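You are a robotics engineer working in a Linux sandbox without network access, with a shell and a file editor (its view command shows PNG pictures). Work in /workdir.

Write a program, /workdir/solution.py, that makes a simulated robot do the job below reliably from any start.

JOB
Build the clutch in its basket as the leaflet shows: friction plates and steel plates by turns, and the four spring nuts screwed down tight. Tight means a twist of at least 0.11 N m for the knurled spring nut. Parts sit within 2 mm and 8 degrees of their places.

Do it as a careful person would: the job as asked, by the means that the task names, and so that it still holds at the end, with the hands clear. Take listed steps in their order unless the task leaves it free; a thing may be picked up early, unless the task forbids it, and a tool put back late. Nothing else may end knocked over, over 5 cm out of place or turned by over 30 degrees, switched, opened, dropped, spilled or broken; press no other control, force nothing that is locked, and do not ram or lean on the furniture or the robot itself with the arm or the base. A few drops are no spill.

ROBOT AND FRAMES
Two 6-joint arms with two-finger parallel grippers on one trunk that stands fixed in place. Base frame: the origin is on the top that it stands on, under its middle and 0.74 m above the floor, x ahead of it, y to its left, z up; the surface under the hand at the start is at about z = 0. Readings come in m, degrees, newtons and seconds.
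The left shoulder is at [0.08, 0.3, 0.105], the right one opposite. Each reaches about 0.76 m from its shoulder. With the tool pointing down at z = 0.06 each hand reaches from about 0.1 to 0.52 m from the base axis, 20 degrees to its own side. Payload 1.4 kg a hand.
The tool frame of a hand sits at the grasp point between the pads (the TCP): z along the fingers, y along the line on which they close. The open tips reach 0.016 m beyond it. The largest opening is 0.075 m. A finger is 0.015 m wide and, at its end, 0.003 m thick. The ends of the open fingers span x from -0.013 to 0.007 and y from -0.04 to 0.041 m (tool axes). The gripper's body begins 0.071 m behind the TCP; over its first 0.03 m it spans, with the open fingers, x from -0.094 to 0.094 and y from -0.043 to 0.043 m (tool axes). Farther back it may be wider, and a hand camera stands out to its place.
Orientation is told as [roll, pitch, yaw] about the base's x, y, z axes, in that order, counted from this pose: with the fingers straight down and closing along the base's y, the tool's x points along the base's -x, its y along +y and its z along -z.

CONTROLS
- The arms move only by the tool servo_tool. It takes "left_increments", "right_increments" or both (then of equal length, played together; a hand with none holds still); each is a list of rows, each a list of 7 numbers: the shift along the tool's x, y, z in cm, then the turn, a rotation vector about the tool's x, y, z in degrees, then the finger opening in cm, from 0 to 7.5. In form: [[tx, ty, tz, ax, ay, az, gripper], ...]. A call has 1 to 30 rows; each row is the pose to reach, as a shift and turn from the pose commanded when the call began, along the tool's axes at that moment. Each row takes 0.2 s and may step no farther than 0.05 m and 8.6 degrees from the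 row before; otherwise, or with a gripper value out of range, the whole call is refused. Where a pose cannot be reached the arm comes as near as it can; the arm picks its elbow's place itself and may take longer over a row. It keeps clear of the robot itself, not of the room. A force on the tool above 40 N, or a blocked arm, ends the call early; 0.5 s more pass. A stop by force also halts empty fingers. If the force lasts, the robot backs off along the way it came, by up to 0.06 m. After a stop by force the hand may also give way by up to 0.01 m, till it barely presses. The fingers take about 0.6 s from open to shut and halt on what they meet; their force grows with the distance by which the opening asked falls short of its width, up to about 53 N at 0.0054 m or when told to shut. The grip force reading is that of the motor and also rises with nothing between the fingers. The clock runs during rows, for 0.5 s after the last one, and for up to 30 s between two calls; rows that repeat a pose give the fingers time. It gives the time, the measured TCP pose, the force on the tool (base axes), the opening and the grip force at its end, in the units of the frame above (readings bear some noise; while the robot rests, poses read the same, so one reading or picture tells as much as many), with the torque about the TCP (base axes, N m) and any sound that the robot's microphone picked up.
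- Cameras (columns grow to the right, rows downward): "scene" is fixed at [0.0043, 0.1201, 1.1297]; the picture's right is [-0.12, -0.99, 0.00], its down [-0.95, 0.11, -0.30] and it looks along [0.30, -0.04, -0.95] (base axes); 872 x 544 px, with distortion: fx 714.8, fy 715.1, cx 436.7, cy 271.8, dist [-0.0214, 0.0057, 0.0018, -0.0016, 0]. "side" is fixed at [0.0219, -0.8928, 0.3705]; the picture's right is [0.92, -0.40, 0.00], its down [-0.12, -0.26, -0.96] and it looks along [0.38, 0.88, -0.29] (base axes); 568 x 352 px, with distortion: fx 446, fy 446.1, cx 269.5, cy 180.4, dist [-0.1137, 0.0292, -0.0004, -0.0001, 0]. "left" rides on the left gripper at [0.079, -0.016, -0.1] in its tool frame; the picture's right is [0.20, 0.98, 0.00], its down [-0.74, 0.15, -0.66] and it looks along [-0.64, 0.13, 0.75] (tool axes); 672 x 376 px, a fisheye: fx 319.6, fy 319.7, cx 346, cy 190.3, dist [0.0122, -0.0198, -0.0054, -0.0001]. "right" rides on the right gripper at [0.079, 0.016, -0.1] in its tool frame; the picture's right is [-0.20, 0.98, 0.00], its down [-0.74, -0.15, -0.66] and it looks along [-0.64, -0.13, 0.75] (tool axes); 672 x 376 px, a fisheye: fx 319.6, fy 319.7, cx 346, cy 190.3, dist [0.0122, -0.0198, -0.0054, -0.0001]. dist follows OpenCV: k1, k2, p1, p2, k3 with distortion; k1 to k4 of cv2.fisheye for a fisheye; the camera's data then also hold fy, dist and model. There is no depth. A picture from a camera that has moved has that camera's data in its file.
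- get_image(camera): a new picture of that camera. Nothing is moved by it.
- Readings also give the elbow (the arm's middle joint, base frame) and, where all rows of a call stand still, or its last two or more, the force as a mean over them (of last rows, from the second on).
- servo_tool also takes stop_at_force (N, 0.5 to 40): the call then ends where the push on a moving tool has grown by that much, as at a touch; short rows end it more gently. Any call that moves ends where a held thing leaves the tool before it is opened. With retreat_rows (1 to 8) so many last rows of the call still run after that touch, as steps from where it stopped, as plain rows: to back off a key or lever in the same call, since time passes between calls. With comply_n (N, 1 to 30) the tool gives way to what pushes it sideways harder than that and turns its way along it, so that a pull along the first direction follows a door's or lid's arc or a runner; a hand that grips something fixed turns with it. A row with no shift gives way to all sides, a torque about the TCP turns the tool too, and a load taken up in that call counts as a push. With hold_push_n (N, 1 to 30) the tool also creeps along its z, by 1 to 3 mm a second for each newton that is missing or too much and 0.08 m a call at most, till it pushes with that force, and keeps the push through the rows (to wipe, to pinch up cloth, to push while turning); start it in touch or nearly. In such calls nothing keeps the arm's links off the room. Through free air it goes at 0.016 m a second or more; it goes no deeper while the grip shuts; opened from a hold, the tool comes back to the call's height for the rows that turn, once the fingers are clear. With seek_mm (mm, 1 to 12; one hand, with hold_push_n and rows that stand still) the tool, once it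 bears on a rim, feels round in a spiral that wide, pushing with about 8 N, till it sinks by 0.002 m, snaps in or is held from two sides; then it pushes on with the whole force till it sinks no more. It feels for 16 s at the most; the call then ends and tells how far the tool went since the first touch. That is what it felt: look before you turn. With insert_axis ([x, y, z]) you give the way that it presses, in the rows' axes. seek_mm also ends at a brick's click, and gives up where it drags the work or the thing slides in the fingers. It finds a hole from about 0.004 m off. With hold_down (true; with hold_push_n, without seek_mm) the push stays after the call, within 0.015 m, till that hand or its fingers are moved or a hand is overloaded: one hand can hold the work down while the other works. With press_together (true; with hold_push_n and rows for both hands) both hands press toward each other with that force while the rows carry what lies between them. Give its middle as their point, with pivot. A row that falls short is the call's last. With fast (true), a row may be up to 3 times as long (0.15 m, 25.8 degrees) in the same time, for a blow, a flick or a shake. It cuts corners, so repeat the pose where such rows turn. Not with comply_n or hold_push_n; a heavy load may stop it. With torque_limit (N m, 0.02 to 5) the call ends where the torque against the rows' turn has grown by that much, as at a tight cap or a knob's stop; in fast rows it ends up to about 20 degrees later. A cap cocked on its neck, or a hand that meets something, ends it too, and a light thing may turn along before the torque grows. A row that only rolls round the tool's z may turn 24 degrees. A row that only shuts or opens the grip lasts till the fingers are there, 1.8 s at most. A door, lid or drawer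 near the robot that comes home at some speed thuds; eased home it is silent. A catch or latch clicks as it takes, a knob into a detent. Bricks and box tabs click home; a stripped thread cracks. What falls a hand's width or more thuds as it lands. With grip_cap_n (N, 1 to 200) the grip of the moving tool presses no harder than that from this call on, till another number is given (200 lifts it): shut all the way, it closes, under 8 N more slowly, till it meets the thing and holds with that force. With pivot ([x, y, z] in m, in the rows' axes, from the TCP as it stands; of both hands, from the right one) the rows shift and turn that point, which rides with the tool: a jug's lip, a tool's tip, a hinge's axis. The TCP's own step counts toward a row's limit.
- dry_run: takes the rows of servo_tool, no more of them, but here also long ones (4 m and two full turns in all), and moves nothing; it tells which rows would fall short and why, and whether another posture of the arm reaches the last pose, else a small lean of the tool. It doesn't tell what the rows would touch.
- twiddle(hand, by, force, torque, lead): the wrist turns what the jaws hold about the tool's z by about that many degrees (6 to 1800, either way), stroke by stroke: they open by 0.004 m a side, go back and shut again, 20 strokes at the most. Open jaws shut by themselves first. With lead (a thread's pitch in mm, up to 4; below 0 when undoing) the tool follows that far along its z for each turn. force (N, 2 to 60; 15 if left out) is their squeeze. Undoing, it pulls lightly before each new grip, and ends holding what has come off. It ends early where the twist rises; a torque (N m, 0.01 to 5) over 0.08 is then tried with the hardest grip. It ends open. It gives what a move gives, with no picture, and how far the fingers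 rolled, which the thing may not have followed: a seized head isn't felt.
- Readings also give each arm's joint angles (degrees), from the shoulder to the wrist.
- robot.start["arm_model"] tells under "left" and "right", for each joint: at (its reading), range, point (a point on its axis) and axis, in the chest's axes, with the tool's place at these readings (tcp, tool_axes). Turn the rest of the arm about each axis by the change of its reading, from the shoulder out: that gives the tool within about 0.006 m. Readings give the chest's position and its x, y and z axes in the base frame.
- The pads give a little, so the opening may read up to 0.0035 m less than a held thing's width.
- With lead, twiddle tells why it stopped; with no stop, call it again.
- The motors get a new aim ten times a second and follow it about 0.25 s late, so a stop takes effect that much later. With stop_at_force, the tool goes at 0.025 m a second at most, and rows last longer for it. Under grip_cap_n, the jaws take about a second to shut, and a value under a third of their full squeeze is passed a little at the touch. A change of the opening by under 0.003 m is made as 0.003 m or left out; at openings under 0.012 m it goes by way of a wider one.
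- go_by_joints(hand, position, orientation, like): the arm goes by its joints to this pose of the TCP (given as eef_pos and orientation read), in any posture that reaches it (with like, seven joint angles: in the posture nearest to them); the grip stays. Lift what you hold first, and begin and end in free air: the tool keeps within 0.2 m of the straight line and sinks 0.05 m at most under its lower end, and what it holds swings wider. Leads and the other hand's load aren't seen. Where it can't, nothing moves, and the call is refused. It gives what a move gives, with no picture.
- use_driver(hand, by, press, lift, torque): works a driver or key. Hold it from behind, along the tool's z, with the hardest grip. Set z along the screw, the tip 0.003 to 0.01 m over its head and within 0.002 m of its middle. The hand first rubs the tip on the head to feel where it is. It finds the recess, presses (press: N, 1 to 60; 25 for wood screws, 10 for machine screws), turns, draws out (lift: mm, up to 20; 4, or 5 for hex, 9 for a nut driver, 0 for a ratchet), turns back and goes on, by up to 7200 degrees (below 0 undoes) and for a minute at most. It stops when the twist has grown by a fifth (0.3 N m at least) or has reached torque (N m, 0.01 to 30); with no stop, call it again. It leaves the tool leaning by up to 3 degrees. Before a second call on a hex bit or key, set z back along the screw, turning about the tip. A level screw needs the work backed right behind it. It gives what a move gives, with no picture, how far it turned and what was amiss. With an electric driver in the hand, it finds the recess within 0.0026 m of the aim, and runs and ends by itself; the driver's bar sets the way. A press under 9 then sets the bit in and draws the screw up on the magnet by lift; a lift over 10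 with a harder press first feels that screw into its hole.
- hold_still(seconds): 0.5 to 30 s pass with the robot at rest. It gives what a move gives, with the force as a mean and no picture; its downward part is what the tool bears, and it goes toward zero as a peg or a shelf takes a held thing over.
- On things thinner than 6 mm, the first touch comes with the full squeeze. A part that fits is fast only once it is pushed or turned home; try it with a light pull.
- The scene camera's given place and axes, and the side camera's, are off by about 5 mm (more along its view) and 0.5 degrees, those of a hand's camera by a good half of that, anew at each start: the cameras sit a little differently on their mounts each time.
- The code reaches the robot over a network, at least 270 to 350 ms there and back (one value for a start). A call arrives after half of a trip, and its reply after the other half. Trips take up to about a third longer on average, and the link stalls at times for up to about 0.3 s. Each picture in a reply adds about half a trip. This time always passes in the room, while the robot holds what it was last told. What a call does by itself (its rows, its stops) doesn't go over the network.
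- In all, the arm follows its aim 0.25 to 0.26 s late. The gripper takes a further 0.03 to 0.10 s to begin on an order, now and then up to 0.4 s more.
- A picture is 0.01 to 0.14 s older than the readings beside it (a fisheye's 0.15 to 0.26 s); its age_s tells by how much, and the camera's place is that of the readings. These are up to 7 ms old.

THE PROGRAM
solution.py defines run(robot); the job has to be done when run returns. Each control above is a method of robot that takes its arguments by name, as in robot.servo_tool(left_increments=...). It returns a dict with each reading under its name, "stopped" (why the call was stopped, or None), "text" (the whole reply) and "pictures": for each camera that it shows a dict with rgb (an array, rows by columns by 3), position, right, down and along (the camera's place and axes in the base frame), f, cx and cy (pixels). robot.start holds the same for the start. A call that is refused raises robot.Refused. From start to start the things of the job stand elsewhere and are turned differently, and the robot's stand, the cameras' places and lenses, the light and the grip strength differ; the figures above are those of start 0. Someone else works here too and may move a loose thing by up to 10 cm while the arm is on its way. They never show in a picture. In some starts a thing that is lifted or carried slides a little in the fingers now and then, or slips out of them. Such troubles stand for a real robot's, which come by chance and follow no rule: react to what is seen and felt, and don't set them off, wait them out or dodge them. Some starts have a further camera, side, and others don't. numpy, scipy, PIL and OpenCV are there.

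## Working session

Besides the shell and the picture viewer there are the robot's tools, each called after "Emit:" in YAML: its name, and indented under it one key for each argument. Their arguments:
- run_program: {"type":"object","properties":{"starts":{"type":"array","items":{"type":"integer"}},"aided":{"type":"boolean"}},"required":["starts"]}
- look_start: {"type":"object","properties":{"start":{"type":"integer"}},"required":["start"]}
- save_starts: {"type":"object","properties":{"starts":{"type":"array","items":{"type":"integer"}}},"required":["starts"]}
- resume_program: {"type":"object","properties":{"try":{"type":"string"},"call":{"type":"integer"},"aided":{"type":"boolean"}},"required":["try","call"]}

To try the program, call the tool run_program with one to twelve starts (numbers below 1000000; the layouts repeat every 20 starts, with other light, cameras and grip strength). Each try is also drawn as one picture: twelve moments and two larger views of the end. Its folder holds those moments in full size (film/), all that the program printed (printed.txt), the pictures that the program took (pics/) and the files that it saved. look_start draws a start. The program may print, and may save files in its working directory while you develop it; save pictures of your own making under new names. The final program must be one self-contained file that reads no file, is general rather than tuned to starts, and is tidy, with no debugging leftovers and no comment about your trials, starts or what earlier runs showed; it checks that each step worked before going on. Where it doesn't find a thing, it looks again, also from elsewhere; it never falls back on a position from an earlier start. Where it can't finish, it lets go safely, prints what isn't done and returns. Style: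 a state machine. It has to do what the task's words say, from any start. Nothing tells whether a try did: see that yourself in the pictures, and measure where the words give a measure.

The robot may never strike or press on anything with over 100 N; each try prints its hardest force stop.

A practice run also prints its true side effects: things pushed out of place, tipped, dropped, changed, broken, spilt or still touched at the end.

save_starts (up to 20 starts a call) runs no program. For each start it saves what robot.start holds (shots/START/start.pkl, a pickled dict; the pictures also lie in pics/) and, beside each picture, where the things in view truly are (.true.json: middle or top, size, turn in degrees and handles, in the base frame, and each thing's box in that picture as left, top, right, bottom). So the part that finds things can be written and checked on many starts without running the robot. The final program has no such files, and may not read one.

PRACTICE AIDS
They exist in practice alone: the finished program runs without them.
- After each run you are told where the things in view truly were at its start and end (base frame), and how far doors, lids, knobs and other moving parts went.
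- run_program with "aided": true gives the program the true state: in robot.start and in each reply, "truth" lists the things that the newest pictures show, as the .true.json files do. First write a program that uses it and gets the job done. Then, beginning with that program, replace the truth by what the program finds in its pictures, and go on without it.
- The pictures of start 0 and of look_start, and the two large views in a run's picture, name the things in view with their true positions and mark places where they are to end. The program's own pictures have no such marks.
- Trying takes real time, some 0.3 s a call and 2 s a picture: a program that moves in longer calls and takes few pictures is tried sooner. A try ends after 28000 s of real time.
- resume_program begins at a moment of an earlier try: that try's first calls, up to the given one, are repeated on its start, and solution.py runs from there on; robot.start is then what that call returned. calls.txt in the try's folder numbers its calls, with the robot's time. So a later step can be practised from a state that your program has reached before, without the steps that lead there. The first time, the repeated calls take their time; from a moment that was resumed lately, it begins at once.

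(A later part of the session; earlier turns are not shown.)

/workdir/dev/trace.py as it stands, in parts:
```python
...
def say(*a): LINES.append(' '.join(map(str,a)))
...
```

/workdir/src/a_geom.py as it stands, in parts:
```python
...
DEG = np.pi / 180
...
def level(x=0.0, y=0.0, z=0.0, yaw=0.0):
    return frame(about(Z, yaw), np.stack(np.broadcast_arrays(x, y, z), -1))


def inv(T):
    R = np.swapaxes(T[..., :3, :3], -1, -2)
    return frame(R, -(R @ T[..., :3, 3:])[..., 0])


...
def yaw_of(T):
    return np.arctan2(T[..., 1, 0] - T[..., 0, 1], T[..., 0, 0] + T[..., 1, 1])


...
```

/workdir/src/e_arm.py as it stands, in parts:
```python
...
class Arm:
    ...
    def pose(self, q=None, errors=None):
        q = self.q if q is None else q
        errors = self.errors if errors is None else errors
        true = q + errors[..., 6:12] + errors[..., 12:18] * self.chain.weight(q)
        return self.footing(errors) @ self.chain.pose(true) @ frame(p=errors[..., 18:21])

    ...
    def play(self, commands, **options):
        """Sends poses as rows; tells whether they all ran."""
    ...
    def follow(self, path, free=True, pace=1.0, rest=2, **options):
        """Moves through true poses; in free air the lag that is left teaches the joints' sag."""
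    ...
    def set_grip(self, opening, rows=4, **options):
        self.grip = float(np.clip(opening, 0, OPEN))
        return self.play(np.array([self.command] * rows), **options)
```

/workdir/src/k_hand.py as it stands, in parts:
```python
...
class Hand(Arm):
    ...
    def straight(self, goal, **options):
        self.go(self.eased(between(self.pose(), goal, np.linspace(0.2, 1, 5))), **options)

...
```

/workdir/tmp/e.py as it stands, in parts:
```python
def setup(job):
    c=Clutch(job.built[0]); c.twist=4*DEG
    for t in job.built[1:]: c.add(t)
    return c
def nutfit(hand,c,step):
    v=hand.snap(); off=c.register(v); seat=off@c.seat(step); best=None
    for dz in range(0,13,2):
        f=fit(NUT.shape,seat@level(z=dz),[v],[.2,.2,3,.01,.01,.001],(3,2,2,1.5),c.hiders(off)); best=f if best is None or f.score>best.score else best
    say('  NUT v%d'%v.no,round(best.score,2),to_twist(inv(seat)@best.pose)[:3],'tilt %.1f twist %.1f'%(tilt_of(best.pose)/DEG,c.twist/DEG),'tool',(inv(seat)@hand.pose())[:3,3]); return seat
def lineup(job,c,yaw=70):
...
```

```bash
cd /workdir && cat src/h_scene.py src/i_close.py src/j_plan.py; cat dev/show.py dev/build.py
```

```text
from g_world import *


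# ---------------------------------------------------------------- searching the scene camera's picture

CELL = 2.0
FIELD = np.stack(np.meshgrid(np.arange(0, 780, CELL), np.arange(-640, 640, CELL), 15, indexing="ij"), -1)[:, :, 0]
BANDS = {  # colour, inner and outer radius, weight
    BASKET: [("grey", 0, 74, 0.7), ("blue", 66, 100, 2.0), ("grey", 110, 122, -0.5)],
    HUB: [("grey", 0, 51, 1.0), ("grey", 58, 68, -0.7)],
    PRESSURE: [("red", 0, 51, 1.0), ("red", 58, 66, -0.7)],
    FRICTION: [("brown", 43, 53, 1.0), ("brown", 30, 39, -0.7), ("brown", 57, 64, -0.7)],
    STEEL: [("grey", 43, 52, 1.0), ("grey", 0, 34, -0.8), ("grey", 57, 63, -0.5)]}
FLAT = np.array([8, 8, 0.5, 0.005, 0.005, 0.1])  # how far a level thing may stray in a fit


class Scene:
    """A picture of the whole bench; what has been found in it is struck out."""

    def __init__(self, picture, correction, arms):
        self.view = View(picture)
        self.view.pose = self.view.pose @ correction
        self.grid = self.view.pixels(FIELD).astype(np.float32)
        self.open = np.zeros(self.view.free.shape, np.uint8)
        cv2.fillPoly(self.open, [self.grid[[15, 15, -15, -15], [0, -1, -1, 0]].astype(np.int32)], 1)
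        ball = np.array([[x, y, z] for x in (-1, 1) for y in (-1, 1) for z in (-1, 1)])
        for arm in arms:
            tool, joints, _ = arm.chain.pose(arm.q, axes=True)
            self.strike(joints[0] + ball * [40, 105, 0] - joints[0, 2] * Z)
            links = [joints[0] * [1, 1, 0], *joints[1:5]]
            for a, b in zip(links, links[1:]):
                self.strike(np.vstack([a + ball * [42, 42, 25], b + ball * [42, 42, 25]]))
            self.strike(carry(tool, np.vstack(hand_points(arm.width))))
        self.strike(np.vstack([np.c_[around(58, 0, 12), np.full(12, z)] for z in (0, 25)]))

    def realigned(self, seen, true):
        """The change of the camera's pose that shows the true places where things were seen."""
        pixels, change, spread = self.view.pixels(np.array(seen)), np.zeros(6), np.r_[[8] * 3, [0.012] * 3]
        for attempt in range(8):
            trials = self.view.pose @ from_twist(change + np.vstack([np.zeros(6), np.diag(spread) * 1e-3]))
            misses = (self.view.lens(carry(inv(trials), np.array(true))) - pixels).reshape(7, -1) / 0.6
            slope = (misses[1:] - misses[0]) * 1e3
            weighed = slope / (1 + misses[0] ** 2 / 9 * (attempt > 0))
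            change -= spread * np.linalg.solve(weighed @ slope.T + np.eye(6), weighed @ misses[0] + change / spread)
        return from_twist(change)

    def strike(self, points, grow=1):
        hull = cv2.convexHull(self.view.pixels(points).round().astype(np.int32))
        cv2.fillConvexPoly(self.open, hull, 0)
        cv2.polylines(self.open, [hull], True, 0, grow)

    def strike_thing(self, thing):
        if thing.kind in (FRICTION, STEEL):
            rim = self.view.pixels(carry(thing.pose, np.c_[around(48, 0, 36), np.ones(36)]))
            cv2.polylines(self.open, [rim.round().astype(np.int32)], True, 0, 15)
            for tab in around(57, 0, 6) if thing.kind is FRICTION else []:
                self.strike(carry(thing.pose, np.c_[tab + around(8, 0, 8), np.ones(8)]))
        else:
            self.strike(carry(thing.pose, thing.kind.hull[:8] if thing.kind is LEAFLET else thing.kind.hull), 3)

    def plan(self, colour, struck=True):
        """A colour's map, seen from straight above."""
        return cv2.remap(self.view.colour(colour) * (self.open if struck else 1), self.grid, None, cv2.INTER_LINEAR)

    def match(self, kind, guesses, radius, spread=FLAT, others=()):
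        fits = [fit(kind.shape, T, [self.view], spread, (3, 2, 2, 1.5, 1.5), others)
                for T in scan(kind.shape, guesses, self.view, radius, 2, others)]
        return max(fits, key=lambda found: found.score, default=Fit(guesses[0]))

    def leaflet(self):
        grey, best = self.plan("grey", False), (-np.inf,)
        ahead, aside = np.mgrid[-30:31, -125:126] * CELL
        for yaw in np.arange(-20, 21, 4) * DEG:
            x, y = ahead * np.cos(yaw) + aside * np.sin(yaw), aside * np.cos(yaw) - ahead * np.sin(yaw)
            depth = np.minimum(x, 208 + 0.15 * x - np.abs(y))
            bands = [(low < depth) & (depth < low + 12) for low in (0, -12)]
            scores = cv2.filter2D(grey, -1, bands[0] / bands[0].sum() - bands[1] / bands[1].sum())
            best = max(best, (scores.max(), yaw, scores.argmax()))
        foot = self.view.ground(self.grid.reshape(-1, 2)[best[2]], 0)[0]
        guesses = [level(*foot, best[1] + turn * DEG) @ frame(about(Y, LEAFLET_LEAN)) for turn in (-2, 0, 2)]
        return Thing(LEAFLET, self.match(LEAFLET, guesses, 8, [5, 8, 3, 0.01, 0.08, 0.03]).pose) if best[0] > 0.4 else None

    def large(self, kind, count):
        """The best matches for a large part, by colour first and then by its edges."""
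        radii, scores = norm(np.moveaxis(np.mgrid[-62:63, -62:63], 0, -1)) * CELL, 0
        for colour, inner, outer, weight in BANDS[kind]:
            band = (inner <= radii) & (radii < outer)
            scores = scores + cv2.filter2D(self.plan(colour), -1, band * weight / band.sum())
        found = []
        while len(found) < count and scores.max() > 0.45:
            index = np.unravel_index(scores.argmax(), scores.shape)
            scores[norm(FIELD - FIELD[index]) < 30] = 0
            base = RAIL_TOP * (kind not in (BASKET, HUB))
            x, y, _ = self.view.ground(self.grid[index], base + kind.hull[:, 2].max() / 5)[0]
            guesses = level(x, y, base, np.arange(0, kind.period, 6 * DEG))
            best = self.match(kind, guesses, 8, LOOSE * [1, 1, 0.1, 1, 1, 1] if kind is PRESSURE else FLAT)
            found.append(Thing(kind, best.pose))
            self.strike_thing(found[-1])
        return found

    def tray(self, side, plates):
        """A tray's pose, from the square that its plates lie on and then from its own edges."""
        cells = np.c_[around(PITCH / 2 ** 0.5, 45, 4), np.zeros(4)]
        spots = np.array([plate.at * [1, 1, 0] for plate in plates])
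        poses = np.array([level(*spot, yaw) @ level(*-cell)
                          for spot in spots for cell in cells for yaw in np.arange(-30, 30) * DEG])
        misses = spots[:, None] - carry(poses, cells)[:, None]
        best = (np.minimum(norm(misses).min(2), 15) ** 2).sum(1).argmin()
        return shifted(poses[best], misses[best][norm(misses[best]) < 15].mean(0))

    def small(self, kind, count):
        """Blobs of a small part's colour, the likeliest in size first."""
        share = self.view.colour(kind.colour) * self.open
        if kind.colour == "grey":
            share = share * (cv2.dilate(self.view.colour("blue") * self.open, np.ones((5, 5))) < 0.8)
        ranked = []
        for contour in cv2.findContours((share > 0.5).astype(np.uint8), cv2.RETR_EXTERNAL, cv2.CHAIN_APPROX_NONE)[0]:
            rim = self.view.ground(contour[:, 0], TRAY_TOP + 5)
            middle, sides, _ = cv2.minAreaRect(rim[:, :2].astype(np.float32))
            miss = abs(min(sides) + 1 - 2 * kind.radius) + max(0, max(sides) - 2 * kind.size)
            if miss < 7 and len(contour) >= 8:
                ranked.append((miss + max(0, abs(middle[1]) - 450) / 10, middle, rim))
        found = []
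        for miss, middle, rim in sorted(ranked, key=lambda item: item[0])[:count]:
            self.strike(rim, 3)
            found.append(Thing(kind, level(*middle, TRAY_TOP + 5)))
        return found
from h_scene import *


# ---------------------------------------------------------------- measuring with a hand's camera

GOOD = 0.4  # the score of a fit that can be trusted
FLIP = frame(about(X, np.pi))
SPIRAL = np.arange(90) + 0.5
AXES = about(Z, SPIRAL * 2.39996)[..., 0] * np.sqrt(1 - (1 - SPIRAL / 45) ** 2)[:, None] + Z * (1 - SPIRAL / 45)[:, None]


def in_sight(thing, view, share=0.4):
    return (norm(thing.at - view.pose[:3, 3]) < 290
            and len(view.outline(thing.kind.shape, thing.pose)[0]) > share * len(thing.kind.shape.points))


def measure_large(kind, guess, view, radius, rises=(0,), turns=(0,), tilts=(0,), others=(), spread=LOOSE):
    """The best fit of a large part near a guessed pose."""
    leans = [frame(about(axis, tilt * DEG)) for tilt in tilts for axis in np.c_[around(1, 0, 6), np.zeros(6)][:6 if tilt else 1]]
    guesses = [shifted(guess, Z * rise) @ lean @ level(yaw=turn * DEG) for rise in rises for turn in turns for lean in leans]
    fits = [fit(kind.shape, T, [view], spread, others=others) for T in scan(kind.shape, guesses, view, radius, 1.5, others)]
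    best = max(fits, key=lambda found: found.score, default=Fit(guess))
    return fit(kind.shape, best.pose, [view], spread, (3, 2, 1.5), others)


def find_blob(kind, near, view, things, reach):
    """The outline of the patch of a small part's colour that lies nearest to a point."""
    mask = (view.colour(kind.colour) > 0.5).astype(np.uint8)
    if kind.colour == "grey":
        mask[cv2.dilate(view.colour("blue"), np.ones((7, 7))) > 0.8] = 0
    centre, scale = view.pixels(near), view.focal[0] / norm(near - view.pose[:3, 3])
    close = np.hypot(columns - centre[0], rows - centre[1]) < (reach + 2 * kind.size) * scale
    mask[rows[~close], columns[~close]] = 0
    if close.any() and kind.colour != "brass":
        pixels = np.c_[columns[close], rows[close]]
        heights = np.arange(TRAY_TOP + 12, -1, -3) if kind.colour == "blue" else np.arange(70, -1, -2)
        points = np.array([view.ground(pixels, z) for z in heights])
        for thing in things:
            if kind.colour == "grey" and thing.kind in (BASKET, LEAFLET, *LARGE) and norm(thing.at - near) < thing.kind.size + 70:
                column, row = pixels[(thing.distance(points) < 1.5).any(0)].T
                mask[row, column] = 0
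    mask = cv2.morphologyEx(mask, cv2.MORPH_CLOSE, np.ones((3, 3)))
    mask = cv2.morphologyEx(mask, cv2.MORPH_OPEN, np.ones((3, 3)))
    best = (reach, None)
    for contour in cv2.findContours(mask, cv2.RETR_EXTERNAL, cv2.CHAIN_APPROX_NONE)[0]:
        hull = cv2.convexHull(contour)
        size = np.sqrt(cv2.contourArea(hull) / np.pi) / scale / kind.radius
        if 0.6 < size < 1.9:
            best = min(best, (norm(centroid(hull) - centre) / scale, hull), key=lambda item: item[0])
    return best[1]


def centroid(hull):
    moments = cv2.moments(hull.astype(np.float32))
    return np.array([moments["m10"], moments["m01"]]) / (moments["m00"] + 1e-9)


def overlap(kind, T, view, blob):
    """How well a pose's silhouette covers a blob; bright steel mirrors the wood, so its blob is smaller."""
    hull = cv2.convexHull(view.pixels(carry(T, kind.hull)).astype(np.float32))
    common = cv2.intersectConvexConvex(hull, blob.astype(np.float32))[0]
    spare = (cv2.contourArea(hull) - common) * (0.25 if kind.colour == "grey" else 1)
    return common / (cv2.contourArea(blob) + spare)


def fuse(fits, floor):
    """The mean of several fits of a round part, each weighed by what it knows."""
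    first, normal, pull = fits[0].pose, 0, 0
    for found in fits:
        turn = np.kron(np.eye(2), first[:3, :3].T @ found.pose[:3, :3])
        scale = whitener(found.information, floor) @ turn.T
        relative = inv(first) @ found.pose
        normal = normal + scale.T @ scale
        pull = pull + scale.T @ scale @ to_twist(frame(tipped(relative[:3, 2]), relative[:3, 3]))
    return first @ from_twist(np.linalg.solve(normal, pull))


def measure_small(kind, near, views, things, reach=22):
    """A small part's pose, however it lies, from pictures taken from different sides."""
    others = hiders(thing for thing in things if thing.kind in (BASKET, *LARGE) and norm(thing.at - near) < 150)
    blobs = [(view, find_blob(kind, near, view, things, reach)) for view in views]
    blobs = [(view, blob) for view, blob in blobs if blob is not None]
    if len(blobs) < 2:
        return Fit(level(*near))
    normal, pull = np.eye(3) / 100, near / 100
    for view, blob in blobs:
        across = np.eye(3) - np.outer(*[view.rays(centroid(blob))[0]] * 2)
        normal, pull = normal + across, pull + across @ view.pose[:3, 3]
    middle = np.linalg.solve(normal, pull)
    axes = np.vstack([Z, np.c_[around(1, 0, 24), np.zeros(24)][:24 if kind is PIN else 12], AXES[:90 if kind is PIN else 45]])
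    rated = []
    for axis in axes:
        T = frame(tipped(axis), middle)
        poses = [(scan(kind.shape, [T], view, 4, 1, others) or [T])[0] for view, _ in blobs]
        rated.append((sum(overlap(kind, pose, view, blob) + view.likeness(kind.shape, pose, others)
                          for pose, (view, blob) in zip(poses, blobs)), poses))
    best = Fit(level(*near))
    for _, poses in rated[:1] + sorted(rated[1:], key=lambda item: -item[0])[:5]:
        for lean in (0.15, 0.02):
            fits = [fit(kind.shape, pose, [view], [3, 3, 3, lean, lean, 0.01], (3, 2, 2, 1.5), others)
                    for pose, (view, _) in zip(poses, blobs)]
            if any(found.information is None for found in fits):
                break
            T = fuse(fits, [0.7] * 3 + [0.03] * 3)
            poses = [frame(T[:3, :3], found.pose[:3, 3]) for found in fits]
        else:
            score = np.mean([found.score * overlap(kind, found.pose, view, blob) ** 0.7 for found, (view, blob) in zip(fits, blobs)])
            best = max(best, Fit(T, score + 0.03 * (abs(wrap(tilt_of(T), 90 * DEG)) < 8 * DEG)), key=lambda found: found.score)
    return best


def resting(kind, T, trays):
    """Sets a measured small part down on the surface under it, squarely if it stands or lies."""
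    axis = T[:3, 2] * (-1 if kind is not PIN and T[2, 2] < 0 else 1)
    tilt, heading = np.arccos(np.clip(axis[2], -1, 1)), np.arctan2(axis[1], axis[0])
    if abs(wrap(tilt, 90 * DEG)) < 8 * DEG:
        tilt -= wrap(tilt, 90 * DEG)
    T = level(*T[:3, 3], heading) @ frame(about(Y, tilt))
    lowest = carry(T, kind.hull)[:, 2].min()
    on_tray = min(tray.distance(T[:3, 3] * [1, 1, 0]) for tray in trays)
    floors = [z for z, there in ((0, on_tray > -8), (TRAY_TOP, on_tray < 6)) if there]
    rise = min((z - lowest for z in floors), key=abs)
    return shifted(T, Z * rise * (abs(rise) < 5.5))
from i_close import *


# ---------------------------------------------------------------- choosing a grasp

def side_grips(kind, width, low, high, tilts, places=(level(),), step=2.0, extra=0.0):
    """Ways to pinch a part across the y axis of each place, on the line from low to high along its z.

    Each is the tool's pose in the part's frame, the part's width there, and a cost.
    """
    grips, line = [], np.linspace(low, high, 17)[:, None] * Z
    offsets = np.stack(np.meshgrid(np.arange(-4, 5, 2), 0, np.arange(TIP - 13.5, TIP + 7, step)), -1).reshape(-1, 3)
    fingers = np.vstack([hand_points(width)[0], hand_points(width + 6)[0]])
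    for tilt in tilts:
        tools = frame(about(Y, tilt * DEG) @ DOWN, Z * (low + high) / 2) @ frame(p=-offsets)
        x, _, z = np.moveaxis(carry(inv(tools), line), -1, 0)
        inside = np.minimum.reduce([TIP + 1 - z, FINGER_BACK - x, 0.72 * (x - np.interp(-z, -FINGER[:, 0], FINGER[:, 1]))])
        hold = np.clip(inside / 3.5, 0, 1).mean(1) * (high - low) / min(high - low, 10)
        costs = 2.5 * np.maximum(1 - hold, 0) + 0.02 * np.abs(offsets[:, 0]) + 0.01 * np.abs(offsets[:, 2] - 9) + extra
        for place in places:
            good = (hold > 0.33) & (kind.shape.distance(carry(place @ tools, fingers)).min(1) > -0.9)
            grips += [(place @ tool, width, cost) for tool, cost in zip(tools[good], costs[good])]
    return grips


def rim_grips(kind, inner, outer, thick, turn, extra=0.0):
    places = [level(yaw=turn * DEG) @ level((inner + outer) / 2, yaw=side * np.pi / 2) for side in (1, -1)]
    return [grip for grip in side_grips(kind, outer - inner, 0, thick, range(-20, 21, 10), places, 1.0, extra)
            if carry(grip[0], Z[None] * TIP)[0, 2] > -4.5]


def round_grips(kind, low, high, step=2.0):
    return side_grips(kind, 2 * kind.radius, low, high, range(-90, 91, 10), step=step)


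def end_grips(kind):
    across = frame(np.array([Y, Z, X]).T)
    return side_grips(kind, 2 * kind.hull[:, 2].max(), -kind.radius + 1, kind.radius - 1, [0], [across, FLIP @ across], extra=0.5)


def all_grips():
    return {
        SPACER: round_grips(SPACER, -4, 4, 1.0),
        HUB: side_grips(HUB, 68, 38, 56, range(-30, 31, 10), [level(yaw=45 * DEG)], 4.0),
        FRICTION: rim_grips(FRICTION, 41.9, 60, 3, 0) + rim_grips(FRICTION, 41.9, 53.3, 3, 30, 0.5),
        STEEL: rim_grips(STEEL, 38.35, 53, 2, 0),
        PRESSURE: side_grips(PRESSURE, 35.2, 10, 24, range(-30, 31, 10), level(yaw=np.arange(0, 90, 15) * DEG), 3.0),
        BEARING: round_grips(BEARING, -6, 6),
        PIN: round_grips(PIN, 0, 11),
        SPRING: round_grips(SPRING, -10, 10) + end_grips(SPRING),
        NUT: round_grips(NUT, -6, 6) + end_grips(NUT)}


def turns_of(kind):
    return level(yaw=np.arange(0, 2 * np.pi - 0.01, kind.period or 15 * DEG))


def hand_cloud(*widths):
    """Points on the hand at these openings, and the further room that each point needs."""
    fingers = np.vstack([hand_points(width)[0] for width in widths])
    body = hand_points(widths[0])[1]
    return np.vstack([fingers, body]), np.r_[np.zeros(len(fingers)), np.full(len(body), 6.0)]


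def awkwardness(arm, tools, steepest):
    """The cost of poses for their lean and for the arm's posture; infinite where it cannot take them."""
    lean = np.arccos(np.clip(-tools[..., 2, 2], -1, 1)) / DEG
    costs = np.full(lean.shape, np.inf)
    tried = lean < steepest
    if tried.any():
        poses = tools[tried]
        camera = (poses @ arm.mount)[:, :3, 3]
        wrist = poses[:, :3, 3] - poses[:, :3, :3] @ arm.chain.hand
        room = np.minimum(norm((camera - arm.chain.base)[:, :2]) - np.interp(camera[:, 2], [100, 160], [165, 125]),
                          norm((wrist - arm.chain.base)[:, :2]) - 135)
        costs[tried] = (lean[tried] / 38) ** 2 + arm.strain(poses) + np.where(room > 0, np.maximum(25 - room, 0) / 50, np.inf)
    return costs


def crowding(things, tools, widths, least, ample):
    """The cost of poses for what is near the hand; infinite where less than the least room is left."""
    points, slack = hand_cloud(*widths)
    room = gaps(things, carry(tools, points) + 1.5 * Z, ample, slack)
    return np.where(room.min(0) > least, (((ample - room) / (ample - least)) ** 2).sum(0), np.inf)


class Move:
    """A part's way in one grasp: pick and goal are its poses, grip is the tool's pose in its frame."""

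    def __init__(self, cost, arm=None, pick=None, grip=None, width=None, gap=None, goal=None):
        self.cost, self.arm, self.pick, self.grip, self.width, self.gap, self.goal = cost, arm, pick, grip, width, gap, goal


def plan_move(arms, thing, grips, things, goals, goal_costs, hover, steepest, banned=()):
    """The cheapest grasp that suits both where the part is and one of its goal poses."""
    picks = thing.pose @ turns_of(thing.kind)
    if thing.kind in SMALL and thing.kind is not PIN:
        picks = np.concatenate([picks, picks @ FLIP])
    tools, widths, own = map(np.array, zip(*grips))
    options = []
    for arm in arms:
        taking = awkwardness(arm, picks @ tools[:, None], 50) + own[:, None]
        for tool in banned:
            apart = to_twist(inv(tool) @ picks @ tools[:, None])
            taking += 1.5 * ((norm(apart[..., :3]) < 15) & (norm(apart[..., 3:]) < 25 * DEG))
        usable = np.isfinite(taking).any(1)
        giving = awkwardness(arm, goals @ tools[usable, None], steepest) + goal_costs
        options += [(take.min() + give.min(), arm, k, take, give) for k, take, give in zip(np.flatnonzero(usable), taking[usable], giving)]
    best = Move(np.inf)
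    for bound, arm, k, take, give in sorted(options, key=lambda option: option[0]):
        if bound >= best.cost:
            break
        choices = []
        for gap, extra in ((min(6, (OPEN - widths[k]) / 2), 0), (3, 0.6)):
            tried = np.flatnonzero(take + give.min() + extra < best.cost)
            if len(tried):
                costs = take[tried] + extra + crowding(things, picks[tried] @ tools[k], (widths[k] + 2 * gap, widths[k]), 1.8, 4.5)
                choices.append((costs.min(), gap, tried[costs.argmin()]))
        cost, gap, pick = min(choices)
        tried = np.flatnonzero(give + cost < best.cost)
        if len(tried):
            placed = goals[tried] @ tools[k]
            raised = shifted(placed, np.maximum(hover - goals[tried, 2, 3], 0)[:, None] * Z)
            costs = cost + give[tried] + arm.strain(raised) + crowding(things, placed, (widths[k] + 4, widths[k]), 0.6, 2.5)
            if costs.min() < best.cost:
                best = Move(costs.min(), arm, picks[pick], tools[k], widths[k], gap, goals[tried[costs.argmin()]])
    return best
"""show.py RUN views [cols] [scale] [full|raw]: pictures with the fits drawn in"""
import sys,glob,pickle; sys.path[:0]=['/workdir/src','/workdir/dev']
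from l_job import *
from mont import mont
np.set_printoptions(suppress=True,linewidth=200,precision=2)
KINDS={k.name:k for k in (BASKET,LEAFLET,*LARGE,*SMALL)}
def load(run): return pickle.load(open(glob.glob(f'/workdir/runs/{run}'+('' if 'start' in run else '*')+'/trace.pkl')[0],'rb'))
def getview(D,n):
    p=dict(D['views'][n]); p['rgb']=cv2.imdecode(p['png'],1); v=View(p)
    if 'pose' in p: v.pose=p['pose']
    if p.get('eye') is not None: cover_hand(v,p['eye'],p['width']); v.width=p['width']; v.eye=p['eye']
    return v
def render(D,n,scale=2,mode='',items=None):
    v=getview(D,n); im=cv2.resize((255*(v.rgb[:,:,::-1]/255.)**.7).astype(np.uint8),None,fx=scale,fy=scale,interpolation=cv2.INTER_CUBIC)
    F=[(KINDS[f[1]].shape,f[2],[(KINDS[a].shape,T) for a,T in f[5] if a in KINDS]) for f in D['fits'] if f[0]==n] if items is None else items
    for (sh,T,oth),col in zip(F if 'raw' not in mode else [],[(0,0,255),(0,255,0),(255,255,0),(255,0,255),(0,255,255)]*9):
        for p in (v.pixels(carry(T,v.outline(sh,T,oth)[0]))+.5)*scale-.5: cv2.circle(im,(int(round(p[0])),int(round(p[1]))),1 if scale>=2 else 0,col,-1)
    if 'full' not in mode and v.fisheye:
        box=(260,60,440,240) if 'tight' in mode else (190,10,510,290); im=im[int(box[1]*scale):int(box[3]*scale),int(box[0]*scale):int(box[2]*scale)]
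    return im
if __name__=='__main__':
    ims=[];lab=[]
    for spec in sys.argv[1].split('+'):
        run,idx=spec.split(':'); D=load(run)
        for n in map(int,idx.split(',')): ims.append(render(D,n,float(sys.argv[3]) if len(sys.argv)>3 else 2,' '.join(sys.argv[4:]))); lab.append('%d %s'%(n,D['views'][n]['state']))
    mont(ims,int(sys.argv[2]) if len(sys.argv)>2 else 3,'/workdir/tmp/a.png',labels=lab)
import sys,re
def build(files,out='/workdir/solution.py',head=''):
    parts=[]
    for f in files:
        t=open(f if '/' in f else '/workdir/src/'+f).read()
        t=re.sub(r'^from [a-z]_\w+ import \*\n','',t,flags=re.M).strip('\n')
        parts.append(t)
    open(out,'w').write(head+'\n\n\n'.join(parts)+'\n')
if __name__=='__main__': build(sys.argv[1:])
```

```bash
cd /workdir && cat tmp/e0.py > tmp/e.py && cat >> tmp/e.py <<'EOF'
def experiment(job):
    hand=job.hand; c=setup(job); step=c.step
    target=lineup(job,c,60)
    def rep(s):
        N=inv(target)@hand.pose()@hand.held
        say(s,'nut',N[:3,3],'yaw %.0f'%(yaw_of(N)/DEG),'q6 %.0f'%(hand.q[5]/DEG),'w %.1f'%hand.width,hand.reply['left_wrist_force'],hand.reply['left_torque'])
    for z in (6,3,0,-3):
        hand.straight(target@level(z=z)@inv(hand.held),pace=.07,free=False); rep('down %d'%z)
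    stops=0
    for k in range(14):
        z=(inv(target)@hand.pose()@hand.held)[2,3]
        ok=hand.follow(target@level(z=z-2,yaw=-np.linspace(0,180,37)*DEG)@inv(hand.held),free=False,torque_limit=0.15); rep('turn %d %s'%(k,ok))
        if not ok: say(hand.reply['text'])
        z=(inv(target)@hand.pose()@hand.held)[2,3]; y=yaw_of(inv(target)@hand.pose()@hand.held)%(2*np.pi)-2*np.pi; y=y if y>-4 else 0
        hand.straight(target@level(z=z+1,yaw=y)@inv(hand.held),free=False,rest=0)
        hand.set_grip(26,5); rep('open')
        hand.follow(target@level(z=z,yaw=np.linspace(y,0,37))@inv(hand.held)); rep('back')
        if k>6: nutfit(hand,c,step)
        stops+=not ok
        if stops>=2: break
        hand.set_grip(0,5); rep('shut')
EOF
python3 dev/mk.py resume=014_start0:1053 state=lower exp=tmp/e.py
```

```text
resume at (1053, 'lower', 17)
['align', 'calibrate', 'check', 'choose', 'inspect', 'lower', 'pick', 'plan', 'recover', 'set_aside', 'set_out', 'survey']
```

Emit:
resume_program:
  try: "014_start0"
  call: 1053

```text
start 0: the program ran to its end; ended at 2671 s after 105 calls; force stops 0; side effects: none; picture: runs/019_start0/film.png
truly, at the start (base frame, m): clutch basket middle [0.31, 0.06, 0.035], turned -90.0 degrees; hub spacer middle [0.568, 0.337, 0.004], turned 127.0 degrees; clutch hub middle [0.466, 0.07, 0.032], turned -87.0 degrees; friction plate middle [0.286, 0.476, 0.019], turned -92.0 degrees; steel plate middle [0.296, -0.182, 0.018], turned -89.0 degrees; friction plate middle [0.28, 0.332, 0.019], turned -92.0 degrees; steel plate middle [0.298, -0.326, 0.018], turned -89.0 degrees; friction plate middle [0.43, 0.471, 0.019], turned -92.0 degrees; steel plate middle [0.44, -0.18, 0.018], turned -89.0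 degrees; friction plate middle [0.424, 0.327, 0.019], turned -92.0 degrees; red pressure plate middle [0.441, -0.401, 0.021], turned -87.0 degrees; lifter bearing middle [0.497, -0.023, 0.006], turned -103.0 degrees; lifter pin middle [0.322, -0.05, 0.013], turned -128.0 degrees; clutch spring middle [0.224, 0.222, 0.02], turned -34.0 degrees; clutch spring middle [0.203, 0.059, 0.011], turned 91.0 degrees; clutch spring middle [0.315, 0.21, 0.02], turned -26.0 degrees
truly, at the end (base frame, m): clutch basket middle [0.31, 0.06, 0.035], turned -90.0 degrees; clutch hub middle [0.31, 0.06, 0.072], turned -85.0 degrees; friction plate middle [0.31, 0.06, 0.061], turned -89.0 degrees; red pressure plate middle [0.311, 0.06, 0.075], turned 5.0 degrees; lifter bearing middle [0.311, 0.06, 0.087], turned 146.0 degrees; lifter pin middle [0.311, 0.06, 0.093], turned 56.0 degrees; clutch spring middle [0.329, 0.081, 0.082], turned -170.0 degrees; clutch spring middle [0.292, 0.038, 0.082], turned 35.0 degrees; clutch spring middle [0.288, 0.079, 0.082], turned 45.0 degrees; clutch spring middle [0.332, 0.041, 0.082], turned -143.0 degrees; knurled spring nut middle [0.142, -0.133, 0.006], turned -79.0 degrees; knurled spring nut middle [0.288, 0.078, 0.101], turned 95.0 degrees; knurled spring nut middle [0.343, -0.084, 0.015], turned -89.0 degrees; knurled spring nut middle [0.389, -0.083, 0.015], turned -89.0 degrees; orange t-shirt middle [0.138, -0.62, 0.011], its own corners (two of the hem, then the upper outer ends) [[0.295, -0.574, 0.009], [0.295, -0.666, 0.01], [0.193, -0.72, 0.01], [0.193, -0.519, 0.01]], the middle of its top edge [0.321, -0.62, 0.002], 29% lying open; friction plate board middle [0.354, 0.373, 0.01], turned -92.0 degrees
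```

```bash
cd /workdir && cat runs/019_start0/trace.txt | cut -c1-260
```

```text
    v0 nut 0.72 n47 d [0.  0.  0.2] [ 0.8  0.5 -0. ]
    v0 basket 0.75 n183 d [ 0.1 -0.6 -0.2] [-0.2  0.1  0.3]
miss [ 3.4 -2.3 21.9] tilt 1.1842679180805866 held [ 1.  -0.  11.3] lean 0.11010074453884577
    v1 nut 0.76 n46 d [-0.  0. -0.] [ 0.7 -0.2  0. ]
    v1 basket 0.74 n180 d [-0.5 -1.3 -0.1] [-0.2  0.2  0.1]
miss [ 0.3 -0.2  9.8] tilt 0.4698548153760757 held [ 0.9  0.  11.3] lean 0.8805777167301685
down 6 nut [-0.   0.5  6.7] yaw -0 q6 96 w 18.5 [3.0, -1.3, 1.7] [0.04, 0.0, 0.05]
down 3 nut [ 0.4 -0.1  4.3] yaw -0 q6 96 w 18.5 [1.7, -0.6, 1.4] [0.06, -0.05, -0.04]
down 0 nut [0.2 0.3 4. ] yaw -0 q6 96 w 18.5 [2.7, -1.2, 4.1] [0.12, 0.03, -0.03]
down -3 nut [0.2 0.4 3.8] yaw -0 q6 96 w 18.5 [2.4, -2.0, 7.9] [0.17, -0.08, 0.08]
turn 0 True nut [ 0.9 -0.3  3.5] yaw -180 q6 -68 w 18.5 [3.1, -1.5, 1.6] [0.04, 0.14, 0.05]
open nut [0.4 0.2 3.6] yaw -180 q6 -68 w 26.4 [-2.6, 2.5, -1.7] [0.03, -0.07, -0.01]
back nut [ 0.8 -0.6  4.1] yaw -0 q6 96 w 26.4 [3.4, -1.8, 1.3] [0.07, -0.02, -0.03]
shut nut [ 0.8 -0.6  4.1] yaw -0 q6 96 w 18.5 [0.6, -1.2, 0.5] [0.08, 0.0, -0.03]
turn 1 True nut [ 1.2 -0.   3. ] yaw -180 q6 -68 w 18.5 [2.8, -1.8, 1.8] [-0.01, 0.1, 0.08]
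open nut [0.7 0.3 3. ] yaw -179 q6 -68 w 26.4 [1.0, -0.6, -1.9] [0.06, -0.07, -0.02]
back nut [0.3 0.2 3.4] yaw -0 q6 96 w 26.4 [2.7, -2.0, 0.8] [0.03, -0.01, -0.03]
shut nut [ 0.3 -0.1  3.4] yaw 0 q6 96 w 18.5 [3.1, -3.1, 0.4] [0.09, 0.01, -0.05]
turn 2 True nut [ 1.3 -0.1  2.8] yaw -179 q6 -68 w 18.5 [2.1, -1.1, 1.4] [0.0, 0.1, 0.08]
open nut [0.8 0.  3.3] yaw -179 q6 -68 w 26.4 [-1.9, 3.5, -2.3] [0.02, -0.07, -0.01]
back nut [ 0.5 -0.3  2.1] yaw 0 q6 97 w 26.4 [1.6, -1.5, 0.7] [0.01, -0.01, 0.01]
shut nut [ 0.6 -0.5  2.1] yaw 0 q6 97 w 18.5 [2.5, -1.6, 2.1] [0.11, 0.08, 0.04]
turn 3 True nut [ 0.9 -0.2  1.5] yaw -180 q6 -68 w 18.5 [3.2, -1.7, 0.7] [0.04, 0.12, 0.06]
open nut [ 0.4 -0.3  1.5] yaw -180 q6 -68 w 26.4 [-1.4, 1.9, -1.3] [0.02, -0.02, 0.01]
back nut [0.2 0.2 1.5] yaw -0 q6 96 w 26.4 [1.8, -2.7, 1.6] [0.04, 0.01, -0.04]
shut nut [-0.1 -0.2  1.7] yaw -0 q6 96 w 18.5 [0.6, -0.7, 0.0] [0.08, 0.02, -0.03]
turn 4 True nut [ 1.6 -0.3  0.8] yaw -179 q6 -68 w 18.5 [2.9, -1.2, 2.2] [0.02, 0.08, 0.07]
open nut [0.1 0.7 0.7] yaw -179 q6 -68 w 26.4 [-0.7, 1.6, -2.2] [0.01, -0.04, -0.02]
back nut [-0.1  1.4  0.2] yaw -0 q6 96 w 26.4 [2.9, -2.0, 1.6] [0.07, 0.03, -0.01]
shut nut [0.1 0.2 0.5] yaw 0 q6 96 w 18.5 [0.8, -1.3, 0.1] [0.04, 0.07, 0.0]
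turn 5 True nut [ 1.4 -0.5  0.1] yaw -180 q6 -68 w 18.5 [3.8, -1.1, 2.1] [-0.01, 0.15, 0.05]
open nut [ 0.7 -0.9  1. ] yaw -179 q6 -68 w 25.4 [-0.3, 1.2, -2.0] [0.0, -0.08, 0.0]
back nut [-0.7 -2.1  0. ] yaw 0 q6 96 w 25.4 [2.5, -1.4, 0.7] [-0.01, -0.04, 0.0]
shut nut [-0.3 -1.   0.2] yaw 0 q6 96 w 18.5 [2.4, -2.4, 0.6] [-0.01, -0.07, -0.02]
turn 6 True nut [ 1.8 -0.4 -0.7] yaw -180 q6 -68 w 18.5 [3.2, -1.0, 1.0] [0.0, 0.07, 0.05]
open nut [ 0.4  0.5 -0.9] yaw -180 q6 -68 w 25.4 [-0.6, 0.8, -1.4] [0.01, -0.06, -0.03]
back nut [-0.4 -0.2 -0.4] yaw -0 q6 96 w 25.4 [2.7, -2.5, 0.6] [0.03, 0.0, -0.06]
shut nut [-0.6  0.  -0.2] yaw -0 q6 96 w 18.5 [4.2, -2.6, 1.8] [0.12, 0.09, -0.06]
turn 7 True nut [ 1.9 -0.4 -1.1] yaw -179 q6 -68 w 18.5 [3.9, -3.0, 1.5] [0.03, 0.13, 0.07]
open nut [ 0.5  0.2 -0.5] yaw -179 q6 -68 w 25.4 [-1.6, 3.1, -1.4] [0.0, -0.07, -0.05]
back nut [-0.5  0.1 -0.8] yaw 0 q6 96 w 25.4 [2.8, -1.6, 1.1] [0.05, 0.02, -0.05]
    v2 basket 0.74 n190 d [ 0.4 -0.7  0. ] [-0.1  0.3  0.2]
  NUT v2 0.68 [-0.1 -0.  -0.1] tilt 0.2 twist 5.1 tool [-0.3  0.8 10.4]
shut nut [-0.7  0.2 -0.7] yaw 0 q6 97 w 18.5 [2.6, -2.8, 2.0] [0.07, 0.12, -0.04]
turn 8 True nut [ 2.  -0.1 -1.3] yaw -180 q6 -68 w 18.5 [2.8, -1.6, 1.2] [0.0, 0.05, 0.03]
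open nut [ 0.4  0.8 -0.9] yaw -180 q6 -68 w 25.4 [-1.8, 1.9, -1.5] [0.01, -0.04, -0.02]
back nut [ 0.2  0.6 -0.8] yaw -0 q6 96 w 25.4 [2.8, -1.3, 1.5] [0.07, 0.01, 0.02]
    v3 basket 0.74 n189 d [ 0.4 -0.9 -0.1] [-0.1  0.2  0.3]
  NUT v3 0.73 [-0.1  0.  -0.4] tilt 0.2 twist 4.9 tool [ 0.7  0.9 10.5]
shut nut [-0.   0.2 -0.8] yaw -0 q6 96 w 18.5 [0.7, -0.4, -0.1] [0.04, 0.08, 0.0]
turn 9 True nut [ 1.8 -0.4 -1.4] yaw -180 q6 -68 w 18.5 [4.0, -2.1, 2.0] [0.06, 0.11, 0.09]
open nut [ 0.4 -0.1 -0.9] yaw -180 q6 -68 w 25.7 [-1.7, 2.4, -1.5] [0.0, -0.08, -0.01]
back nut [-0.2  0.3 -1.4] yaw 0 q6 96 w 25.7 [2.6, -1.9, 1.2] [0.03, 0.0, 0.0]
    v4 basket 0.74 n188 d [ 0.3 -1.1 -0.1] [-0.2  0.3  0.2]
  NUT v4 0.71 [-0.1  0.  -0.8] tilt 0.3 twist 5.0 tool [ 0.3  0.7 10. ]
shut nut [-0.5  0.  -1.3] yaw 0 q6 97 w 18.5 [0.3, -0.3, 0.4] [0.06, 0.07, -0.04]
turn 10 True nut [ 2.3 -0.5 -1.8] yaw -180 q6 -68 w 18.5 [3.8, -1.9, 0.6] [0.05, 0.01, 0.04]
open nut [ 0.5  0.3 -1.8] yaw -180 q6 -68 w 26.4 [0.3, 1.3, -1.3] [0.03, -0.11, -0.02]
back nut [ 0.2  0.6 -0.9] yaw 0 q6 96 w 26.4 [0.2, -0.3, -0.4] [0.03, 0.02, -0.03]
    v5 basket 0.74 n182 d [ 0.1 -0.7 -0.3] [-0.1  0.2  0.2]
  NUT v5 0.68 [-0.   0.1 -1.4] tilt 0.2 twist 4.8 tool [ 0.4  0.8 10.6]
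shut nut [ 0.1  0.  -0.8] yaw 0 q6 96 w 18.5 [1.5, -2.3, 1.6] [0.09, 0.04, -0.05]
    [1147 servo_tool] stopped in row 29 (left hand): the torque grew by the amount asked; the commanded pose is now the measured one | None
turn 11 False nut [ 2.8 -0.7 -1.1] yaw -177 q6 -65 w 18.5 [0.1, -0.8, -0.8] [0.02, 0.06, 0.04]
time: 2648.8
left_eef_pos: [0.2933, 0.0898, 0.1128]
left_orientation: [-2.4, 1.9, -115.2]
left_wrist_force: [0.1, -0.8, -0.8]
left_torque: [0.02, 0.06, 0.04]
left_gripper_width: 0.0185
left_finger_force: 53.1
left_joint angles: [49.7, 15.2, 0.0, 90.4, 77.2, 90.8, -65.4]
left_elbow: [0.1181, 0.232, 0.3601]
right_eef_pos: [0.0173, -0.5362, 0.1711]
right_orientation: [-2.7, -8.3, -96.9]
right_wrist_force: [0.4, -0.1, -0.3]
right_torque: [0.02, -0.01, 0.0]
right_gripper_width: 0.0749
right_finger_force: 0.0
right_joint angles: [-98.3, -4.2, 0.0, 97.3, 78.6, 92.5, -1.4]
right_elbow: [0.06, -0.3012, 0.3681]
left joints allow a turn about the tool's z of: [50.0, -190.0]
chest position: [0.0, -0.0, 0.1051]
chest axes: [[1.0, 0.0, 0.0], [0.0, 1.0, 0.0], [0.0, 0.0, 1.0]]
stopped in row 29 (left hand): the torque grew by the amount asked; the commanded pose is now the measured one
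open nut [-0.3  0.1 -0.7] yaw -177 q6 -65 w 26.4 [-1.0, 2.9, -1.3] [-0.01, -0.05, -0.05]
back nut [-0.3 -0.1 -1.3] yaw -0 q6 96 w 26.4 [2.2, -1.6, 0.8] [0.03, -0.01, -0.03]
    v6 basket 0.70 n189 d [ 0.4 -0.7 -0.1] [-0.2  0.2  0.2]
  NUT v6 0.71 [-0.1 -0.1 -1.7] tilt 0.2 twist 4.4 tool [-0.3  0.7 10. ]
shut nut [-0.2 -0.4 -1.2] yaw -0 q6 96 w 18.5 [1.2, -1.7, -0.3] [0.03, 0.01, -0.02]
    [1154 servo_tool] stopped in row 4 (left hand): the torque grew by the amount asked; the commanded pose is now the measured one | None
turn 12 False nut [-1.4 -0.6 -1.4] yaw -4 q6 92 w 18.8 [2.4, -1.1, 0.9] [0.03, -0.06, -0.13]
time: 2664.8
left_eef_pos: [0.2923, 0.0864, 0.1101]
left_orientation: [4.0, -0.5, 57.4]
left_wrist_force: [2.4, -1.1, 0.9]
left_torque: [0.03, -0.06, -0.13]
left_gripper_width: 0.0188
left_finger_force: 52.2
left_joint angles: [34.7, 12.2, 0.0, 94.4, 77.3, 90.3, 92.1]
left_elbow: [0.122, 0.257, 0.3629]
right_eef_pos: [0.0174, -0.5362, 0.1711]
right_orientation: [-2.7, -8.3, -96.9]
right_wrist_force: [0.4, 0.3, -0.5]
right_torque: [0.01, 0.01, 0.01]
right_gripper_width: 0.0749
right_finger_force: 0.1
right_joint angles: [-98.3, -4.2, 0.0, 97.3, 78.6, 92.5, -1.4]
right_elbow: [0.06, -0.3012, 0.3681]
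left joints allow a turn about the tool's z of: [220.0, -20.0]
chest position: [0.0, -0.0, 0.1051]
chest axes: [[1.0, 0.0, 0.0], [0.0, 1.0, 0.0], [0.0, 0.0, 1.0]]
stopped in row 4 (left hand): the torque grew by the amount asked; the commanded pose is now the measured one
open nut [-0.1  0.7 -1.4] yaw -4 q6 92 w 25.7 [0.7, -1.6, -0.5] [-0.09, 0.0, -0.03]
back nut [ 0.3 -0.  -2.1] yaw 1 q6 97 w 25.7 [2.4, -1.7, 0.5] [0.0, 0.02, -0.05]
    v7 basket 0.71 n180 d [-0.3 -1.2 -0.4] [-0.1  0.2 -0. ]
  NUT v7 0.66 [-0.1 -0.  -2.6] tilt 0.2 twist 4.4 tool [ 0.6 -0.1  9.5]
```

```bash
cd /workdir && cat tmp/e0.py > tmp/e.py && cat >> tmp/e.py <<'EOF'
def experiment(job):
    hand=job.hand; c=setup(job); step=c.step
    target=lineup(job,c,60)
    def rep(s):
        N=inv(target)@hand.pose()@hand.held
        say(s,'nut',N[:3,3],'yaw %.1f'%(yaw_of(N)/DEG),'q6 %.1f'%(hand.q[5]/DEG),'w %.1f'%hand.width,hand.reply['left_wrist_force'],hand.reply['left_torque'])
    for z in (6,3,0,-3):
        hand.straight(target@level(z=z)@inv(hand.held),pace=.07,free=False)
    stops=0
    for k in range(14):
        z=(inv(target)@hand.pose()@hand.held)[2,3]
        ok=hand.follow(target@level(z=z-2,yaw=-np.linspace(0,200,41)*DEG)@inv(hand.held),free=False,torque_limit=0.15); rep('turn %d %s'%(k,ok))
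        z=(inv(target)@hand.pose()@hand.held)[2,3]; y=yaw_of(inv(target)@hand.pose()@hand.held)%(2*np.pi)-2*np.pi; y=y if y>-4 else 0
        hand.straight(target@level(z=z+1,yaw=y)@inv(hand.held),free=False,rest=0)
        hand.set_grip(26,5)
        hand.follow(target@level(z=z,yaw=np.linspace(y,0,37))@inv(hand.held))
        if k>8: nutfit(hand,c,step)
        hand.set_grip(0,5)
        if not ok: break
    z=(inv(target)@hand.pose()@hand.held)[2,3]
    for a in list(range(1,13))+list(range(14,42,3)):
        ok=hand.play(np.array([hand.command@level(yaw=(1 if a<13 else 2 if a==14 else 3)*DEG)]*5)); rep('ramp %d %s'%(a,ok))
        if not ok: break
    hand.set_grip(26,5); rep('open'); nutfit(hand,c,step)
EOF
python3 dev/mk.py resume=014_start0:1053 state=lower exp=tmp/e.py
```

```text
resume at (1053, 'lower', 17)
['align', 'calibrate', 'check', 'choose', 'inspect', 'lower', 'pick', 'plan', 'recover', 'set_aside', 'set_out', 'survey']
```

Emit:
resume_program:
  try: "014_start0"
  call: 1053

```text
start 0: the program ran to its end; ended at 2691 s after 111 calls; force stops 0; side effects: none; picture: runs/020_start0/film.png
truly, at the start (base frame, m): clutch basket middle [0.31, 0.06, 0.035], turned -90.0 degrees; hub spacer middle [0.568, 0.337, 0.004], turned 127.0 degrees; clutch hub middle [0.466, 0.07, 0.032], turned -87.0 degrees; friction plate middle [0.286, 0.476, 0.019], turned -92.0 degrees; steel plate middle [0.296, -0.182, 0.018], turned -89.0 degrees; friction plate middle [0.28, 0.332, 0.019], turned -92.0 degrees; steel plate middle [0.298, -0.326, 0.018], turned -89.0 degrees; friction plate middle [0.43, 0.471, 0.019], turned -92.0 degrees; steel plate middle [0.44, -0.18, 0.018], turned -89.0 degrees; friction plate middle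 [0.424, 0.327, 0.019], turned -92.0 degrees; red pressure plate middle [0.441, -0.401, 0.021], turned -87.0 degrees; lifter bearing middle [0.497, -0.023, 0.006], turned -103.0 degrees; lifter pin middle [0.322, -0.05, 0.013], turned -128.0 degrees; clutch spring middle [0.224, 0.222, 0.02], turned -34.0 degrees; clutch spring middle [0.203, 0.059, 0.011], turned 91.0 degrees; clutch spring middle [0.315, 0.21, 0.02], turned -26.0 degrees
truly, at the end (base frame, m): clutch basket middle [0.31, 0.06, 0.035], turned -90.0 degrees; clutch hub middle [0.31, 0.06, 0.072], turned -90.0 degrees; friction plate middle [0.31, 0.06, 0.046], turned -91.0 degrees; friction plate middle [0.31, 0.06, 0.051], turned -91.0 degrees; friction plate middle [0.31, 0.06, 0.061], turned -91.0 degrees; friction plate middle [0.31, 0.06, 0.056], turned -91.0 degrees; red pressure plate middle [0.31, 0.06, 0.075], turned 2.0 degrees; lifter bearing middle [0.31, 0.06, 0.087], turned 150.0 degrees; lifter pin middle [0.31, 0.061, 0.093], turned 87.0 degrees; clutch spring middle [0.329, 0.08, 0.082], turned -173.0 degrees; clutch spring middle [0.29, 0.039, 0.082], turned 32.0 degrees; clutch spring middle [0.289, 0.08, 0.082], turned 45.0 degrees; clutch spring middle [0.33, 0.04, 0.082], turned -143.0 degrees; knurled spring nut middle [0.142, -0.133, 0.006], turned -79.0 degrees; knurled spring nut middle [0.289, 0.08, 0.101], turned 91.0 degrees; knurled spring nut middle [0.343, -0.084, 0.015], turned -89.0 degrees
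```

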